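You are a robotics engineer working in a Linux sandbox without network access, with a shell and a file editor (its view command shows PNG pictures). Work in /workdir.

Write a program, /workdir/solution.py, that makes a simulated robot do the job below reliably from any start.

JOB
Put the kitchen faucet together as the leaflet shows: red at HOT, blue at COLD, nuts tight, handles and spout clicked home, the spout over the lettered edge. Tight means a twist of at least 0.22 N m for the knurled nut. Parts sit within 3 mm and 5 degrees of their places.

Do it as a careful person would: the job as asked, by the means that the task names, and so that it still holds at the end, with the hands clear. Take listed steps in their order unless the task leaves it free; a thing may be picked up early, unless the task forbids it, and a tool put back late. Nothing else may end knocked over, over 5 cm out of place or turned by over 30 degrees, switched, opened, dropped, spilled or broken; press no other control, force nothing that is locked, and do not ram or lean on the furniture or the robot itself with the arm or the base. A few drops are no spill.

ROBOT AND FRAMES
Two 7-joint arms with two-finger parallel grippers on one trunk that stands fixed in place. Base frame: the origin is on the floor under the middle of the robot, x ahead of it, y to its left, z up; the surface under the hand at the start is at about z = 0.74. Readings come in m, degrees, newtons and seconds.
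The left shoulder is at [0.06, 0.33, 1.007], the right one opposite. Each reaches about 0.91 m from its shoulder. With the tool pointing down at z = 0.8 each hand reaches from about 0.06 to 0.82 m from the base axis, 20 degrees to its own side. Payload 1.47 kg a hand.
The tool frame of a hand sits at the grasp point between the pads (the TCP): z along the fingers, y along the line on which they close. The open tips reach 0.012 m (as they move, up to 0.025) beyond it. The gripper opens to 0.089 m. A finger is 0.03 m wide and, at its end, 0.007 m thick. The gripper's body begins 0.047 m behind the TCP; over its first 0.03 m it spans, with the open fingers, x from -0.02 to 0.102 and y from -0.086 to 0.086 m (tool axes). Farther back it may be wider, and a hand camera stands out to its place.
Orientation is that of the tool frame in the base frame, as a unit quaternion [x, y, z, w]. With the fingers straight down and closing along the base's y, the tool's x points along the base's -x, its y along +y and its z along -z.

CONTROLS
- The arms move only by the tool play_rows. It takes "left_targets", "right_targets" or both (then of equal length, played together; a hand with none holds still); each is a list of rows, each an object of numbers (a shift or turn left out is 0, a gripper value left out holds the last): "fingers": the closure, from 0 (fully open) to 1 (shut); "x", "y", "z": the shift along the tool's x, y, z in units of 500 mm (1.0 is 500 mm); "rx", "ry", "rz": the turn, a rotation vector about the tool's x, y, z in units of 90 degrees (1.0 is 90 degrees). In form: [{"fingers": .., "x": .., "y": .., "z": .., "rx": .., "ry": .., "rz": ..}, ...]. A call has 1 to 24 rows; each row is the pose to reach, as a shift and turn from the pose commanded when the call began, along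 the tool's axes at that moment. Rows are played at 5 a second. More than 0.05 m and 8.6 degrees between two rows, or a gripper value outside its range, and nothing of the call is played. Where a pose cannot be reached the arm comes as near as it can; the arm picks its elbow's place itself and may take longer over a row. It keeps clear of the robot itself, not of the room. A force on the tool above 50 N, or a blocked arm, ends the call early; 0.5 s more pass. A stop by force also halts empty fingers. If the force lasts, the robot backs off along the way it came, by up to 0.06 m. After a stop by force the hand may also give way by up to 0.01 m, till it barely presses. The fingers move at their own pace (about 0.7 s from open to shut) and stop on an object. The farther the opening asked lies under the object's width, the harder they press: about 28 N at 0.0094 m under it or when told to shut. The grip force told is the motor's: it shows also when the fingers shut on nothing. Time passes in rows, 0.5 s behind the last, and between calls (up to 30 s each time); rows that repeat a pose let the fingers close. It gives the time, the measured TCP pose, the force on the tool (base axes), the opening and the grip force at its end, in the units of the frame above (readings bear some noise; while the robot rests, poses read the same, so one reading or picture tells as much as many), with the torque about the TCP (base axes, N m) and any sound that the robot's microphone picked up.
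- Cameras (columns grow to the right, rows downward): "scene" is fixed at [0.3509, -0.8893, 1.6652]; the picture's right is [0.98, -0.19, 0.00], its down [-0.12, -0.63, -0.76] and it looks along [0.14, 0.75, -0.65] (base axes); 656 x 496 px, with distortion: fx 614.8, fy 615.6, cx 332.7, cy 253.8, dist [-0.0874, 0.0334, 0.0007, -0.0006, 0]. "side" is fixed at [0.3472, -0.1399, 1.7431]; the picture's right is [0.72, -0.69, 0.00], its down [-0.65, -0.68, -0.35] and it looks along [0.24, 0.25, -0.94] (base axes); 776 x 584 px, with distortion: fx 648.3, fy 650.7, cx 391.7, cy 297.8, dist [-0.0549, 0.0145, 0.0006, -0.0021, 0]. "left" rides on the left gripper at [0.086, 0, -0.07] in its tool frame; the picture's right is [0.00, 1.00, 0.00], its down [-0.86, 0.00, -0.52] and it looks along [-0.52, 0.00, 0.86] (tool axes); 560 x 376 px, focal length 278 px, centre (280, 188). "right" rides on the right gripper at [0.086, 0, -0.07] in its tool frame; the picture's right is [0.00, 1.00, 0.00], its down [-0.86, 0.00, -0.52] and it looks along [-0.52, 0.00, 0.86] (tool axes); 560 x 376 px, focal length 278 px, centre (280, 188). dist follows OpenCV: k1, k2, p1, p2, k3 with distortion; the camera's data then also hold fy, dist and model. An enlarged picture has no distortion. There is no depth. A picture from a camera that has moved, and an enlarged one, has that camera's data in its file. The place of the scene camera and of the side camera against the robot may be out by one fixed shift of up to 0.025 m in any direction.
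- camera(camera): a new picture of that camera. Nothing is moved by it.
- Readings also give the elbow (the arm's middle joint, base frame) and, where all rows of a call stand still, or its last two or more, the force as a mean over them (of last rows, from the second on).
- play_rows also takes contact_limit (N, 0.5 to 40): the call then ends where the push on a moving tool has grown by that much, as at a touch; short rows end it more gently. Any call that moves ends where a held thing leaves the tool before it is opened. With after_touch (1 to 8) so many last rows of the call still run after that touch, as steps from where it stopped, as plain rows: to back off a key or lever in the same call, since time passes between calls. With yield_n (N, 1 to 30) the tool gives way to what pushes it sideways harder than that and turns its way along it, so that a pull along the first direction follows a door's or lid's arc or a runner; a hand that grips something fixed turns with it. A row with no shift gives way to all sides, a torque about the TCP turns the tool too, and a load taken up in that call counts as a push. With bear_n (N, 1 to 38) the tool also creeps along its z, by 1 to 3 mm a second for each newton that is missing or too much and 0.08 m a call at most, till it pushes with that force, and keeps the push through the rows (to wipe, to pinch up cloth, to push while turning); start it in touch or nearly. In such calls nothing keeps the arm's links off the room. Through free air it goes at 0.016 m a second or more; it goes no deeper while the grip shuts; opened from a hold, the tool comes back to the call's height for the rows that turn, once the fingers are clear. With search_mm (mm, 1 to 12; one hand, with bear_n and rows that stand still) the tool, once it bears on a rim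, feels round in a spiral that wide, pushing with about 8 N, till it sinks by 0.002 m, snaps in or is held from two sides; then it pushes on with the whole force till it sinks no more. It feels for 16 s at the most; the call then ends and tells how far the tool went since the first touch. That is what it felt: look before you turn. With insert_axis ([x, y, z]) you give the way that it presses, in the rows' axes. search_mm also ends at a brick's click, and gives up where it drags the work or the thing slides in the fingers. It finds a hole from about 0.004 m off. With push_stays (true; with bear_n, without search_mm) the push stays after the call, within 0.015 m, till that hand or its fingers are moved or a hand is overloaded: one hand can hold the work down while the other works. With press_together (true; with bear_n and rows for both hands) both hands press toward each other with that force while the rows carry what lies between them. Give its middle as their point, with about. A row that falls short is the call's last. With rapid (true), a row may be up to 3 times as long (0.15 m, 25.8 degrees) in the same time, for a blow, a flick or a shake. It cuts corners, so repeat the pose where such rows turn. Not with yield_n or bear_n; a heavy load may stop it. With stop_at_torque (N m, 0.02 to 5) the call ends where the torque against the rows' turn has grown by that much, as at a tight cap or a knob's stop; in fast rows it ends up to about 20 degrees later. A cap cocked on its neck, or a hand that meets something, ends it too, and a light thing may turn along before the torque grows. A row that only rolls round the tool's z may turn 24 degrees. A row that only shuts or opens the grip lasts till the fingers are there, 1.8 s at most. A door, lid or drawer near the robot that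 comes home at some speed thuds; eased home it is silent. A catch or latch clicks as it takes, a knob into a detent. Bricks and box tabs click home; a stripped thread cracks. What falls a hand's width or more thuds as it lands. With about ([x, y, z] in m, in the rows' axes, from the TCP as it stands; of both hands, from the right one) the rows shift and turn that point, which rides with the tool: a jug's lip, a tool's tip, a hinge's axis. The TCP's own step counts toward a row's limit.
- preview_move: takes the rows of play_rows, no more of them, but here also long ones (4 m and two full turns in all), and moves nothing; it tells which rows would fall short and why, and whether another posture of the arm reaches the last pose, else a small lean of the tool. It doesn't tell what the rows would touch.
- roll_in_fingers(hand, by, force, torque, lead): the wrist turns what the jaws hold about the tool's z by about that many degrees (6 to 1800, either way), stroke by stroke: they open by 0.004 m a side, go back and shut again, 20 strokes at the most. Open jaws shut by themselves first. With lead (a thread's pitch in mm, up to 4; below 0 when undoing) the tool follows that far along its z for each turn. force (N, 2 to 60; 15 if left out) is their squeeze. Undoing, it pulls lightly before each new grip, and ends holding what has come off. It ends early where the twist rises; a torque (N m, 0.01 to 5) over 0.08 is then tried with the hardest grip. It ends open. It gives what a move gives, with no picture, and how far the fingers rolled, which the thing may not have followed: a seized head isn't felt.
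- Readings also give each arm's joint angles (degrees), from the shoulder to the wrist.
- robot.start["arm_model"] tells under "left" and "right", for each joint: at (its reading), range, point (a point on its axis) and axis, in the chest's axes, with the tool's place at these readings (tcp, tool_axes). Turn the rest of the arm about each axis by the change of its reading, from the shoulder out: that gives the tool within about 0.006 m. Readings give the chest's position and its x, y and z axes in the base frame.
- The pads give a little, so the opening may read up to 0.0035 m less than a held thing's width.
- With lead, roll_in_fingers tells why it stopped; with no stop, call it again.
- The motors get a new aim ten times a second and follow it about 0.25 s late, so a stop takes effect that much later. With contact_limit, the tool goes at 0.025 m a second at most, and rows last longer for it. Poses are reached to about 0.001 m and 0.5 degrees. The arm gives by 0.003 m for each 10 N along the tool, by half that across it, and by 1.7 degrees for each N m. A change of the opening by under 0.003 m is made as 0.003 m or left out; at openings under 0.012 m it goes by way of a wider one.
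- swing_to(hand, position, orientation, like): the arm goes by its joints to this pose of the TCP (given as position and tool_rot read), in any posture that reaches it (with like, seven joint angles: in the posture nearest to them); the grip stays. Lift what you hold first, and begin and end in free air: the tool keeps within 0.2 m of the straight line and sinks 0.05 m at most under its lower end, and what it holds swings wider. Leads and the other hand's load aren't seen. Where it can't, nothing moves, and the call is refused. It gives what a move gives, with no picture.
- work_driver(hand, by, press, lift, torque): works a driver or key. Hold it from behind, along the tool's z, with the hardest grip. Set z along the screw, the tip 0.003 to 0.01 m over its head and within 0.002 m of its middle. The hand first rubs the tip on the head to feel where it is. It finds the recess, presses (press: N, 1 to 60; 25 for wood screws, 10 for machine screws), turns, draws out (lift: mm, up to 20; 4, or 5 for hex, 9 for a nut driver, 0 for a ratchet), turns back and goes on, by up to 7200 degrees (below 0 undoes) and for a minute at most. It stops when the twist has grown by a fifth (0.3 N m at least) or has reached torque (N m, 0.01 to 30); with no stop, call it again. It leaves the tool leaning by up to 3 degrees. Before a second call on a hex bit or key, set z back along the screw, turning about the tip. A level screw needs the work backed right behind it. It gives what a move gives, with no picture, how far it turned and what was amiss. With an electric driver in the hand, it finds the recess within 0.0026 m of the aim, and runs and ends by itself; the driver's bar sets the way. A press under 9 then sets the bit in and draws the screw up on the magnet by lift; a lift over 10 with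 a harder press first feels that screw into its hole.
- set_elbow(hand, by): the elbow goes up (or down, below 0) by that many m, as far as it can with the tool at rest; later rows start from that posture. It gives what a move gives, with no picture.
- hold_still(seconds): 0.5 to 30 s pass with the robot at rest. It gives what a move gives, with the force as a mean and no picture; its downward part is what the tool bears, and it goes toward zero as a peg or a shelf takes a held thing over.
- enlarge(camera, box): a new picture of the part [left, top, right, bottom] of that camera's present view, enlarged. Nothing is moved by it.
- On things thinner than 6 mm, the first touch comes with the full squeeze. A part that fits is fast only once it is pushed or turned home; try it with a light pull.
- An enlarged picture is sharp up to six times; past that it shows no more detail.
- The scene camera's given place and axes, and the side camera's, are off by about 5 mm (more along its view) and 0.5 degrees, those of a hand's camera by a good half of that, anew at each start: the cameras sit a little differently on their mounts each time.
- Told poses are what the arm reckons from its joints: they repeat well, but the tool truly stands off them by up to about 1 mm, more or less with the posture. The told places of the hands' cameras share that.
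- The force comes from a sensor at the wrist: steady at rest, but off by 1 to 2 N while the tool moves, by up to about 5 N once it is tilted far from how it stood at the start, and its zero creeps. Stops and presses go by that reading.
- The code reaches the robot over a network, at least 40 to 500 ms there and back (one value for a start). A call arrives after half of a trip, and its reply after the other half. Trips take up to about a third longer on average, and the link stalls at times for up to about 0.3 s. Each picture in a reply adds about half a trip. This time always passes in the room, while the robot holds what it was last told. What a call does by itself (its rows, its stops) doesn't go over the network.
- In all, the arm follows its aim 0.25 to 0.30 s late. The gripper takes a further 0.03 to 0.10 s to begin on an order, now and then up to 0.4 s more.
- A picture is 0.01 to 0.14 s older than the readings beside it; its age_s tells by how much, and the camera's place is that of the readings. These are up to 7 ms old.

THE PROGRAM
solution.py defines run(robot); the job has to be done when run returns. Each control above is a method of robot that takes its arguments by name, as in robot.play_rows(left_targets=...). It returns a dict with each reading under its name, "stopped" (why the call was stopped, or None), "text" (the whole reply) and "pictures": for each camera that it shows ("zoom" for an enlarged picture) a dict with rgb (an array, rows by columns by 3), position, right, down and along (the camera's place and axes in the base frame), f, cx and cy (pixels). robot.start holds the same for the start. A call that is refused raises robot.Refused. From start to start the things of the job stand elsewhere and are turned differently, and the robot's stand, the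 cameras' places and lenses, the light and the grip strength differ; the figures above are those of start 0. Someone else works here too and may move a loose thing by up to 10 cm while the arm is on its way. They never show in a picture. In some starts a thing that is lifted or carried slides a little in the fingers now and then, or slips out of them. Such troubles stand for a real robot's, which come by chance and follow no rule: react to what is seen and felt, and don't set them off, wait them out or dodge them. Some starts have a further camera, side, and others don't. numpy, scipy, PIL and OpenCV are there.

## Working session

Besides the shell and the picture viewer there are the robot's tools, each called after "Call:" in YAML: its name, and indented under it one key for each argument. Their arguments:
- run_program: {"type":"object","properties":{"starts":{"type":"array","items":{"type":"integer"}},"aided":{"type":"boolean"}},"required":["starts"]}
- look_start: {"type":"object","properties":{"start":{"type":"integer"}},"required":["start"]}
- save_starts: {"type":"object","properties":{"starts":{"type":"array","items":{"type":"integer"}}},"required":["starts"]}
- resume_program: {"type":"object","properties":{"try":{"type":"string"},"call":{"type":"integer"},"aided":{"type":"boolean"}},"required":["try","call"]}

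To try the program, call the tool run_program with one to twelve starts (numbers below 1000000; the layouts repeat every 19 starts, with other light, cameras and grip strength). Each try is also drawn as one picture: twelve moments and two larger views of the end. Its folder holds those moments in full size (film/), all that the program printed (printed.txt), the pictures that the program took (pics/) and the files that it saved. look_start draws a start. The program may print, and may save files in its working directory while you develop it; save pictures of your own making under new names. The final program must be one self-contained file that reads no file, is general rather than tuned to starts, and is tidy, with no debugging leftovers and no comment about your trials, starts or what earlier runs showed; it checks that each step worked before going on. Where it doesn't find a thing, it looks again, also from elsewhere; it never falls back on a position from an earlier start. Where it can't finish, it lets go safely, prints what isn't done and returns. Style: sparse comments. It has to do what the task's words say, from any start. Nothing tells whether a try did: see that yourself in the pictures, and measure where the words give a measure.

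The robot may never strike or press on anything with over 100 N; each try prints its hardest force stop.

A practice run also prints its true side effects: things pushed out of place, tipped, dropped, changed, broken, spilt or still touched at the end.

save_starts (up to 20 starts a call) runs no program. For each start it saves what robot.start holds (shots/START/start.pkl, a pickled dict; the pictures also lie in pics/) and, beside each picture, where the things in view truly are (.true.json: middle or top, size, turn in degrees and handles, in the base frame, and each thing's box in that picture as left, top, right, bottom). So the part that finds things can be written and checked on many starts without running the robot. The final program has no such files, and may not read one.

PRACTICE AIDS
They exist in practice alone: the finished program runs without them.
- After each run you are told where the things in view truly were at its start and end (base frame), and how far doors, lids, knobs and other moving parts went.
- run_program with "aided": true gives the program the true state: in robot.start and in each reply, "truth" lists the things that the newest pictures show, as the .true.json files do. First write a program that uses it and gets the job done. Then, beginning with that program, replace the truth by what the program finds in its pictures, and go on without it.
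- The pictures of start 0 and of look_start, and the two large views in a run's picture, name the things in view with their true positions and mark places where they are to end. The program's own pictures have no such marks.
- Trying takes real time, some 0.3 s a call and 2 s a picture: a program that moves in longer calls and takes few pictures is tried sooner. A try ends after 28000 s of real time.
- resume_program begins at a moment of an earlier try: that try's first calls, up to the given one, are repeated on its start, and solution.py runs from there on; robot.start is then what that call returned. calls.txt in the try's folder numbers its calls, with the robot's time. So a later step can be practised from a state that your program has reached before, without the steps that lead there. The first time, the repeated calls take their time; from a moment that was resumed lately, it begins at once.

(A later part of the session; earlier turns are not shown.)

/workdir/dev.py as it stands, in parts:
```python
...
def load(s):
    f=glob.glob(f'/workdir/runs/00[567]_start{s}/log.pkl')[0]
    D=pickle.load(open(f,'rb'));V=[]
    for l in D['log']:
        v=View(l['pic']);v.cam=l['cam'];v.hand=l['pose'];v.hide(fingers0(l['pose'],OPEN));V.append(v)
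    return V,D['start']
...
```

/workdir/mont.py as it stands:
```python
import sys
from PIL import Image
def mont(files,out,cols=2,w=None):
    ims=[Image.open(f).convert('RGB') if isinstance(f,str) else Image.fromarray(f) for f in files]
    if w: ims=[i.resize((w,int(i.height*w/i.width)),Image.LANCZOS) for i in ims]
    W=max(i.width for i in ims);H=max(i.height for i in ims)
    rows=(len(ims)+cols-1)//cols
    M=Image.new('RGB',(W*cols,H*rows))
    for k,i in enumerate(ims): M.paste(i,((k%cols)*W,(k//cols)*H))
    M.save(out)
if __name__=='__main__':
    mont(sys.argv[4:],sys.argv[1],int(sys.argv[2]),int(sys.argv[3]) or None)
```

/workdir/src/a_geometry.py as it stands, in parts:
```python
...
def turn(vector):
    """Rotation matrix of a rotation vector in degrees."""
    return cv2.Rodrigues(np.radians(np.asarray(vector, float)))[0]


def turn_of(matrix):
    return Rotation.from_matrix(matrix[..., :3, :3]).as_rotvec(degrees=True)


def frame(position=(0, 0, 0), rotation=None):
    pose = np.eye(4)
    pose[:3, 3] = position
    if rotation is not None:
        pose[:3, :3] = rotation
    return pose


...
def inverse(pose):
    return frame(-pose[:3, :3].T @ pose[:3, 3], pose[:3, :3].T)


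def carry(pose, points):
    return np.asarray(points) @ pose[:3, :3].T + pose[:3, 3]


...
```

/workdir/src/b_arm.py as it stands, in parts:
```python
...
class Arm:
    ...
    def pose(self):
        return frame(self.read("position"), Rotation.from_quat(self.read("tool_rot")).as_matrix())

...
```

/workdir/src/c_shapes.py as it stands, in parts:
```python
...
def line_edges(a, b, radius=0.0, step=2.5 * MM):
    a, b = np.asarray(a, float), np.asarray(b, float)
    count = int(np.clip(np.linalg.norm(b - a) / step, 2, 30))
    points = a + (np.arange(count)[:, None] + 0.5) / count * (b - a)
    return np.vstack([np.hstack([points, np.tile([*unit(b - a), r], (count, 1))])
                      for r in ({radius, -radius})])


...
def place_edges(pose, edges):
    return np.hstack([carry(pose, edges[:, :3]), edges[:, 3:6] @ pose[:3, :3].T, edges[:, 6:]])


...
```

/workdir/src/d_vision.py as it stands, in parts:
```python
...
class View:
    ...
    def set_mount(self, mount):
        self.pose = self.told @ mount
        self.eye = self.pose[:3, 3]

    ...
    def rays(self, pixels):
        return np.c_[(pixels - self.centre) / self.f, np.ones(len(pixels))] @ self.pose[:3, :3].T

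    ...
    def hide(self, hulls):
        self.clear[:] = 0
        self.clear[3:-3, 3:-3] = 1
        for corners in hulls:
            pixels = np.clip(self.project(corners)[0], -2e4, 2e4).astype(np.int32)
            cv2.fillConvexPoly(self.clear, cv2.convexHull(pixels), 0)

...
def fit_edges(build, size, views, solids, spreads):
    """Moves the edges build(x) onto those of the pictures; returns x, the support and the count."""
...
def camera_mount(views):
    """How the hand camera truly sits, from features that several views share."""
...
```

```bash
cd /workdir; cat > t2.py <<'E'
from dev import *
out={}
for s in range(19):
    V,st=load(s)
    for h in SIDES:
        vs=[v for v in V if v.cam==h];t=time.time()
        m,P=camera_mount(vs)
        for v in vs:v.set_mount(m)
        out[s,h]=m
        rel=np.array([(inverse(v.hand)@v.told)[:3,3] for v in vs])/MM
        es=[]
        for th in st['truth']:
            sh={'knurled nut':NUT,'spout collar':COLLAR,'hot cartridge':CARTRIDGE,'cold cartridge':CARTRIDGE}.get(th['name'])
            if sh and s<8:
                p0=frame([*th['centre'][:2],0.74]);p,su,n=fit(sh,p0,vs,(0,1,2))
                if n>250 and su>0.25: es.append((p-p0)[:3,3]/MM)
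        if s<8:print(s,h,np.round(m[:3,3]/MM,1),np.round(turn_of(m),2),len(P),np.round(rel.mean(0),1),np.round(rel.std(0),2),len(es),np.round(np.median(es,0),1) if es else '',round(time.time()-t,1))
pickle.dump(out,open('mounts.pkl','wb'))
V,st=load(1)
mont([cv2.resize(np.clip(v.rgb[440:752,130:460].astype(float)**0.6*11,0,255).astype(np.uint8),None,fx=2,fy=2) for v in (V[1],V[2])],'v/a.png',2)
E
python3 t2.py
```

```text
0 left [-1.3 -2.2  3. ] [0.17 0.06 0.22] 261 [ 86.1  -0.  -69.3] [0.2  0.31 0.09] 5 [-0.1  1.4 -0.6] 0.8
0 right [-2.4 -4.1  1.1] [ 0.07  0.2  -0.44] 568 [ 85.8   0.1 -68.6] [0.27 0.18 0.17] 3 [-2.2 -0.9 -0.5] 0.8
1 left [-4.8  1.1 -1.9] [ 0.25  0.05 -0.73] 356 [ 86.2   0.  -69.4] [0.21 0.33 0.14] 5 [ 0.1 -0.4  0.4] 0.7
1 right [-3.8 -0.3  3.2] [ 0.05 -0.28  0.42] 197 [ 86.2  -0.  -68.7] [0.35 0.28 0.31] 4 [ 2.  -1.5 -1.8] 0.6
2 left [ 3.8 -0.1  1.8] [ 0.25 -0.05  0.77] 296 [ 86.1   0.  -69.3] [0.51 0.4  0.13] 5 [ 1.2  1.8 -4. ] 0.6
2 right [ 1.4  2.5 -0.9] [ 0.11 -0.12  0.43] 427 [ 85.9   0.1 -68.4] [0.32 0.29 0.13] 2 [1.  2.2 0.5] 0.6
3 left [-2.  -0.7  5.1] [-0.17 -0.04 -0.41] 274 [ 86.2   0.1 -69.4] [0.2  0.23 0.06] 5 [ 0.5 -1.8 -0.9] 0.6
3 right [-3.6 -1.6 -3.5] [-0.12  0.14 -0.04] 456 [ 86.1  -0.1 -68.6] [0.41 0.17 0.08] 4 [-1.3  1.8 -3.3] 0.7
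4 left [-0.2 -4.7  0.3] [ 0.45 -0.12  0.19] 308 [ 86.1   0.1 -69.1] [0.42 0.44 0.12] 5 [ 0.2 -0.6 -0.9] 0.6
4 right [-2.2 -2.6  3. ] [-0.24  0.13 -0.31] 368 [ 86.1  -0.1 -68.2] [0.56 0.18 0.1 ] 4 [-1.3  0.8 -3.2] 0.6
5 left [ 3.4 -1.6 -3.6] [ 0.01 -0.19 -0.36] 348 [ 86.1  -0.  -69.1] [0.36 0.35 0.18] 5 [ 0.2 -0.5 -0.5] 0.7
5 right [0.2 2.6 5. ] [-0.19 -0.65  0.28] 373 [ 85.9  -0.2 -68.3] [0.41 0.33 0.08] 3 [ 0.2 -2.9 -1.8] 0.6
6 left [0.2 0.5 2.8] [-0.    0.    0.03] 394 [ 86.    0.1 -69.6] [0.28 0.44 0.18] 5 [0.2 0.5 0.4] 0.6
6 right [-2.4  4.1  1. ] [-0.28 -0.26 -0.18] 601 [ 86.4   0.2 -68.6] [0.46 0.32 0.12] 3 [-0.1  0.2 -1.4] 0.7
7 left [-0.2  0.2  1. ] [-0.08  0.08  0.09] 292 [ 86.1   0.1 -69.4] [0.39 0.18 0.11] 4 [-0.2  0.1  0.1] 0.7
7 right [-1.3  1.2  8.6] [-0.24  0.14  0.19] 225 [ 86.   -0.  -68.7] [0.38 0.4  0.12] 4 [ 1.1 -0.7 -1.3] 0.7
```

View /workdir/v/a.png

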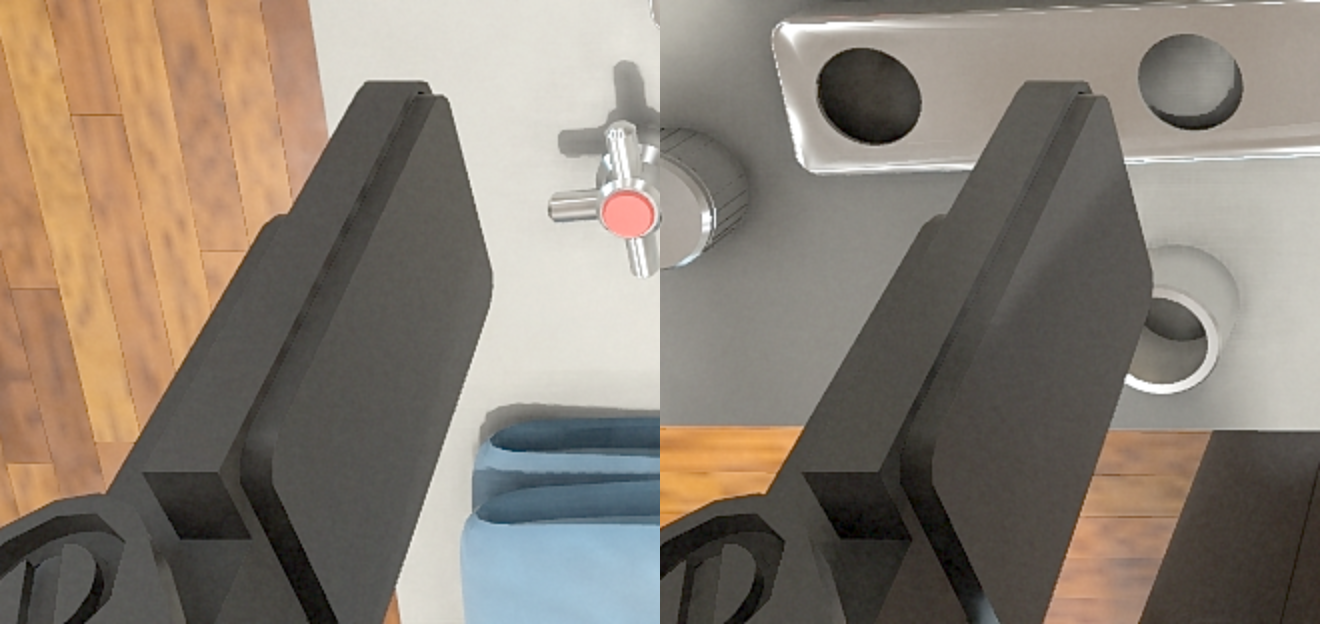

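```bash
cd /workdir; cat > t3.py <<'E'
from dev import *
M=pickle.load(open('mounts.pkl','rb'))
V,st=load(1);v=V[1];v.set_mount(M[1,'right'])
def bp(u,axis,val):
    px=np.array([[130+u[0]/2-.25,440+u[1]/2-.25]]);r=v.hand[:3,:3].T@v.rays(px)[0];e=carry(inverse(v.hand),v.eye)
    return np.round((e+r*(val*MM-e[axis])/r[axis])/MM,1)
for u in[(445,97),(492,275),(397,590),(440,130),(290,410),(275,480),(335,620)]:print('pad',bp(u,1,-44.35))
for u in[(365,81),(425,81),(289,214),(268,220),(120,470),(145,472),(220,472)]:print('near',bp(u,0,16))
print(np.mean([m[:3,3] for m in M.values()],0),np.std([m[:3,3] for m in M.values()],0),np.mean([turn_of(m) for m in M.values()],0),np.std([turn_of(m) for m in M.values()],0))
E
python3 t3.py
```

```text
pad [ 11.5 -44.4  14.2]
pad [-13.8 -44.4  14.1]
pad [-16.6 -44.4 -16.2]
pad [  9.7 -44.4  11.6]
pad [ 12.7 -44.4 -18.7]
pad [ 10.5 -44.4 -22.4]
pad [ -6.7 -44.4 -23.1]
near [ 16.  -49.9  11.5]
near [ 16.  -44.4  11.4]
near [ 16.  -50.   -4.1]
near [ 16.  -51.4  -4.7]
near [ 16.  -51.5 -24.9]
near [ 16.  -49.9 -25.1]
near [ 16.  -45.1 -25.1]
[-0.0007 -0.0003 -0.0009] [0.002  0.002  0.0039] [-0.019  -0.0423  0.033 ] [0.2038 0.2297 0.4212]
```

```bash
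cd /workdir; cat > t3.py <<'E'
from dev import *
M=pickle.load(open('mounts.pkl','rb'))
def fedges(d):
    px,zp,zt,y1,y2=d
    L=[((-px,44.35,-15),(-px,44.35,9)),((-10,44.35,zp),(9,44.35,zp)),((16,46.5,zt),(16,49.8,zt)),((16,y1,-2),(16,y1,10)),((16,y2,-23),(16,y2,-6))]
    return np.vstack([line_edges(np.array(a)*[1,s,1]*MM,np.array(b)*[1,s,1]*MM,0,0.5*MM+1e-7) for a,b in L for s in(1,-1)])
NOM=frame([0.086,0,-0.07],np.stack([[0,1,0],[-np.cos(np.radians(31)),0,-np.sin(np.radians(31))],[-np.sin(np.radians(31)),0,np.cos(np.radians(31))]],1))
if __name__=='__main__':
  G={};rel={'left':[],'right':[]}
  for s in range(19):
    V,st=load(s)
    for h in SIDES:
        vs=[v for v in V if v.cam==h]
        for v in vs: v.hide([]); rel[h].append(inverse(v.hand)@v.told); v.rgb=v.rgb
        G[s,h]=vs
  for h in rel: print(h,np.mean([r[:3,3] for r in rel[h]],0),turn_of(inverse(NOM)@np.mean(rel[h],0)))
  d=np.array([14.5,13.5,12,51,52.5])
  out={k:np.zeros(6) for k in G}
  mount=lambda x:frame(x[:3]*MM,turn(x[3:]))
  for it in range(4):
    E=fedges(d);S=[];W=[]
    for (s,h),vs in G.items():
        ws=[]
        for v in vs:
            w=copy.copy(v);w.levels={};w.pose=np.eye(4);w.eye=np.zeros(3);ws.append(w)
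        x0=out[s,h] if it else np.r_[M[s,h][:3,3]/MM,turn_of(M[s,h])]
        x,su,n=fit_edges(lambda x:place_edges(inverse(NOM@mount(x0+x)),E),6,ws,lambda x:[],(2,1.2,0.7,0.4,0.2,0.1) if it<2 else(0.7,0.3,0.15,0.1))
        out[s,h]=x0+x;S.append(su)
        for w in ws[:2]: w.levels={};w.pose=NOM@mount(out[s,h]);w.eye=w.pose[:3,3];W.append(w)
    X=np.array(list(out.values()));B=np.array([np.r_[m[:3,3]/MM,turn_of(m)] for m in M.values()])
    print(np.round(S,2));print('mean',X.mean(0),'std',X.std(0),'\ndiff',np.median(X-B,0),(X-B).std(0))
    corr=inverse(mount(np.median(X-B,0)))
    for w in W: w.pose=w.pose@corr;w.eye=w.pose[:3,3]
    for k in out: out[k]=out[k]-np.median(X-B,0)
    x,su,n=fit_edges(lambda x:fedges(d+x),5,W,lambda x:[],(0.7,0.4,0.2,0.1));d=d+x;print(d,su)
    del W
  pickle.dump((d,out),open('fing.pkl','wb'))
E
time python3 t3.py
```

```text
left [ 0.0861  0.     -0.0693] [-0.136  -0.0109  0.0085]
right [ 0.086  -0.     -0.0685] [-0.1381  0.0033  0.0026]
[0.63 0.7  0.62 0.62 0.65 0.57 0.56 0.69 0.76 0.63 0.69 0.52 0.54 0.56 0.64 0.47 0.61 0.72 0.58 0.74 0.61 0.57 0.71 0.7  0.71 0.58 0.77 0.79 0.6  0.71 0.77
 0.67 0.76 0.62 0.64 0.56 0.72 0.66]
mean [-0.4099 -3.7508  3.1158 -1.3826 -0.1792  0.0486] std [0.8351 1.3137 3.535  0.5764 0.369  0.1879] 
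diff [ 0.3257 -3.6562  4.4111 -1.4392 -0.1519 -0.0152] [1.3595 1.0218 2.2669 0.4773 0.3794 0.4111]
[13.8092  9.9536  9.4981 51.7171 52.7167] 0.6930215468655628
[0.84 0.81 0.76 0.6  0.73 0.8  0.82 0.71 0.8  0.83 0.68 0.68 0.75 0.69 0.86 0.68 0.82 0.77 0.79 0.82 0.79 0.78 0.84 0.69 0.88 0.72 0.61 0.67 0.84 0.82 0.87
 0.76 0.84 0.84 0.86 0.81 0.82 0.82]
mean [-0.3429 -0.3265 -1.2226 -0.0748 -0.2061  0.0468] std [0.7137 1.2043 3.5989 0.7005 0.4296 0.1847] 
diff [ 0.4156 -0.252  -0.0166 -0.1459 -0.1393  0.027 ] [1.4596 1.2853 2.2625 0.5978 0.427  0.4123]
[13.8464 10.0578  9.549  51.6915 52.6732] 0.5978454597644823
[0.85 0.8  0.76 0.6  0.74 0.81 0.83 0.71 0.79 0.84 0.68 0.69 0.76 0.69 0.87 0.69 0.83 0.77 0.8  0.81 0.8  0.79 0.85 0.69 0.88 0.72 0.6  0.66 0.85 0.82 0.87
 0.76 0.84 0.85 0.86 0.82 0.82 0.83]
mean [-0.3393 -0.244  -1.1501 -0.0196 -0.2077  0.0471] std [0.7079 1.2065 3.5996 0.7019 0.432  0.1848] 
diff [ 0.4163 -0.1766  0.0537 -0.0889 -0.1405  0.0287] [1.4635 1.2916 2.2621 0.5998 0.4293 0.4121]
[13.8549 10.0529  9.534  51.6846 52.6626] 0.6078674844969024
[0.84 0.8  0.76 0.6  0.74 0.81 0.83 0.71 0.79 0.84 0.68 0.69 0.76 0.69 0.87 0.69 0.83 0.77 0.8  0.81 0.8  0.79 0.84 0.69 0.87 0.73 0.6  0.66 0.85 0.82 0.87
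 0.76 0.83 0.85 0.87 0.82 0.82 0.83]
mean [-0.3382 -0.2135 -1.1559 -0.0089 -0.2082  0.0471] std [0.7075 1.2058 3.5998 0.7031 0.432  0.1847] 
diff [ 0.4166 -0.1424  0.0469 -0.0775 -0.1412  0.0292] [1.4633 1.2939 2.2627 0.601  0.4293 0.412 ]
[13.8526 10.0546  9.538  51.6858 52.6628] 0.6140374777154286
real	0m18.368s
user	0m13.510s
sys	0m5.634s
```

```bash
cd /workdir && ls && cat src/a_geometry.py src/b_arm.py
```

```text
__pycache__
ba0.py
cal0.pkl
dev.py
fing.pkl
meas.py
mont.py
mounts.pkl
pics
runs
shots
solution.py
src
start0
t1.py
t2.py
t3.py
t_kin.py
v
xl.py
"""Puts the kitchen faucet together: deck plate, cartridges, nuts, handles, collar, spout."""
import cv2
import numpy as np
from scipy.optimize import least_squares
from scipy.spatial.transform import Rotation

MM = 0.001
TABLE = 0.74
EX, EY, EZ = np.eye(3)


class Trouble(Exception):
    """A step did not work; it may be tried again."""


# ---------------------------------------------------------------- geometry

def unit(v):
    v = np.asarray(v, float)
    return v / np.maximum(np.linalg.norm(v, axis=-1, keepdims=True), 1e-12)


def turn(vector):
    """Rotation matrix of a rotation vector in degrees."""
    return cv2.Rodrigues(np.radians(np.asarray(vector, float)))[0]


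def turn_of(matrix):
    return Rotation.from_matrix(matrix[..., :3, :3]).as_rotvec(degrees=True)


def frame(position=(0, 0, 0), rotation=None):
    pose = np.eye(4)
    pose[:3, 3] = position
    if rotation is not None:
        pose[:3, :3] = rotation
    return pose


def spun(vector):
    return frame(rotation=turn(vector))


def inverse(pose):
    return frame(-pose[:3, :3].T @ pose[:3, 3], pose[:3, :3].T)


def carry(pose, points):
    return np.asarray(points) @ pose[:3, :3].T + pose[:3, 3]


def shifted(pose, by):
    return frame(pose[:3, 3] + by, pose[:3, :3])


def angle_between(a, b):
    return float(np.degrees(np.arccos(np.clip(unit(a) @ unit(b), -1, 1))))


def aligning(a, b):
    """The least rotation that takes direction a to direction b."""
    axis = np.cross(a, b)
    if np.linalg.norm(axis) < 1e-9:
        axis = np.cross(a, EX if abs(unit(a)[0]) < 0.9 else EY)
    return turn(unit(axis) * angle_between(a, b))


def gap(a, b):
    """Distance and angle between two poses."""
    return (float(np.linalg.norm(a[:3, 3] - b[:3, 3])),
            float(np.linalg.norm(turn_of(a[:3, :3].T @ b[:3, :3]))))


def heading(v):
    return float(np.degrees(np.arctan2(v[1], v[0])))


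def hand_axes(yaw, pitch=0.0):
    """Fingers down, pitched so that they point to the heading yaw; the camera trails."""
    return turn(EZ * yaw) @ turn(-EY * pitch) @ np.diag([-1.0, 1.0, -1.0])


# ---------------------------------------------------------------- arms

OPEN = 0.0887
SIDES = {"left": 1.0, "right": -1.0}


def tip_reach(width):
    """How far the fingertips stand beyond the TCP at an opening."""
    link = 0.0355 - (OPEN - width) / 2
    return float(np.sqrt(0.055 ** 2 - link ** 2) - 0.030)


class Arm:
    """One arm: its kinematics, its readings and its moves."""

    def __init__(self, robot, readings, name):
        self.robot, self.readings, self.name, self.side = robot, readings, name, SIDES[name]
        model = readings["arm_model"][name]
        chest = frame(readings["chest position"], np.array(readings["chest axes"]).T)
        self.points = carry(chest, model["point"])
        self.axes = unit(model["axis"]) @ chest[:3, :3].T
        self.zero = np.array(model["at"])
        self.limits = np.array(model["range"])
        self.home = chest @ frame(model["tcp"], np.array(model["tool_axes"]).T)
        self.shoulder = self.points[0]
        self.aim = self.pose
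        self.mount = np.eye(4)

    def read(self, what):
        return np.array(self.readings[f"{self.name}_{what}"], float)

    @property
    def pose(self):
        return frame(self.read("position"), Rotation.from_quat(self.read("tool_rot")).as_matrix())

    @property
    def width(self):
        return float(self.read("width"))

    def forward(self, joints):
        pose, points, axes = np.eye(4), [], []
        for point, axis, angle in zip(self.points, self.axes, joints - self.zero):
            points.append(carry(pose, point))
            axes.append(pose[:3, :3] @ axis)
            rotation = turn(axis * angle)
            pose = pose @ frame(point - rotation @ point, rotation)
        return pose @ self.home, np.array(points), np.array(axes)

    def solve(self, pose, margin=0.0):
        """Joint angles with the elbow up for a pose, or None; margin is spare reach."""
        wrist = pose[:3, 3] - 0.247 * pose[:3, 2] - self.shoulder
        if np.linalg.norm(wrist) > 0.725 - margin:
            return None
        joints = np.array([-self.side * heading(wrist), 25, 0, 80, 0, 70, 0], float)
        moving = [0, 1, 3, 4, 5, 6]
        now, _, axes = self.forward(joints)
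        joints[6] = turn_of(pose[:3, :3] @ (aligning(now[:3, 2], pose[:3, 2]) @ now[:3, :3]).T) \
            @ pose[:3, 2] * np.sign(axes[6] @ now[:3, 2])
        for _ in range(40):
            now, points, axes = self.forward(joints)
            error = np.r_[pose[:3, 3] - now[:3, 3],
                          0.3 * cv2.Rodrigues(pose[:3, :3] @ now[:3, :3].T)[0].ravel()]
            if np.linalg.norm(error) < 0.2 * MM:
                joints[[4, 6]] = (joints[[4, 6]] + 180) % 360 - 180
                inside = np.all((joints > self.limits[:, 0] + 1) & (joints < self.limits[:, 1] - 1))
                spare = 0.647 - np.linalg.norm(points[4] - self.shoulder)
                return joints if inside and spare > margin else None
            jacobian = np.hstack([np.cross(axes, now[:3, 3] - points), 0.3 * axes])[moving].T
            step = np.degrees(np.linalg.solve(jacobian.T @ jacobian + 2e-5 * np.eye(6),
                                              jacobian.T @ error))
            joints[moving] += step * min(1.0, 20 / np.abs(step).max())
            joints[3] = max(joints[3], 27)
        return None

    def call(self, control, **arguments):
        reply = getattr(self.robot, control)(**arguments)
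        self.readings.update(reply)
        return reply

    def rows(self, poses, width=None):
        rows = []
        for pose in poses:
            step = inverse(self.aim) @ pose
            values = np.r_[step[:3, 3] / 0.5, turn_of(step) / 90]
            rows.append(dict(zip(("x", "y", "z", "rx", "ry", "rz"), map(float, values))))
            if width is not None:
                rows[-1]["fingers"] = float(np.clip(1 - width / OPEN, 0, 1))
        return {self.name + "_targets": rows}

    def play(self, poses, width=None, **options):
        reply = self.call("play_rows", **self.rows(poses, width), **options)
        distance, angle = gap(self.pose, poses[-1])
        followed = not reply["stopped"] and distance < 0.012 and angle < 4 and "bear_n" not in options
        self.aim = poses[-1] if followed else self.pose
        return reply

    def line(self, start, goal, step=0.04, roll=None):
        """Poses on the straight way; roll is the wrist's turn, where it is not the shortest."""
        roll = 0.0 if roll is None else roll
        swing = turn_of(goal[:3, :3] @ turn(-EZ * roll) @ start[:3, :3].T)
        most = np.linalg.norm(swing + roll * start[:3, 2]), np.linalg.norm(swing + roll * goal[:3, 2])
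        count = int(max(1, np.ceil(gap(start, goal)[0] / step), np.ceil(max(most) / 7.5)))
        return [frame(start[:3, 3] + s * (goal[:3, 3] - start[:3, 3]),
                      turn(swing * s) @ start[:3, :3] @ turn(EZ * roll * s))
                for s in np.arange(1, count + 1) / count]

    def roll_between(self, joints, goal_joints):
        return float(-self.side * (goal_joints[6] - joints[6]))

    def follow(self, poses, width=None, **options):
        for first in range(0, len(poses), 21):
            reply = self.play(poses[first:first + 21], width, **options)
            if reply["stopped"]:
                break
        return reply

    def move(self, goal, width=None, step=0.04, **options):
        return self.follow(self.line(self.aim, goal, step), width, **options)

    def travel(self, goal, width=None, step=0.04):
        """A free move that turns the wrist the way round that its range allows."""
        joints = self.solve(goal)
        if joints is None:
            raise Trouble(f"the {self.name} hand cannot reach a pose")
        roll = self.roll_between(self.read("joint angles"), joints)
        reply = self.follow(self.line(self.aim, goal, step, roll), width)
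        if gap(self.pose, goal)[0] > 0.01 or gap(self.pose, goal)[1] > 4:
            raise Trouble(f"the {self.name} hand fell short: {reply['stopped']}")

    def swing(self, goal):
        """Goes by the joints, which restores the posture with the elbow up."""
        quaternion = Rotation.from_matrix(goal[:3, :3]).as_quat()
        self.call("swing_to", hand=self.name, position=goal[:3, 3].tolist(),
                  orientation=quaternion.tolist(), like=self.solve(goal).tolist())
        self.aim = self.pose

    def rest(self, seconds=0.5):
        self.call("hold_still", seconds=seconds)

    def grip(self, width):
        self.play([self.aim], width)
```

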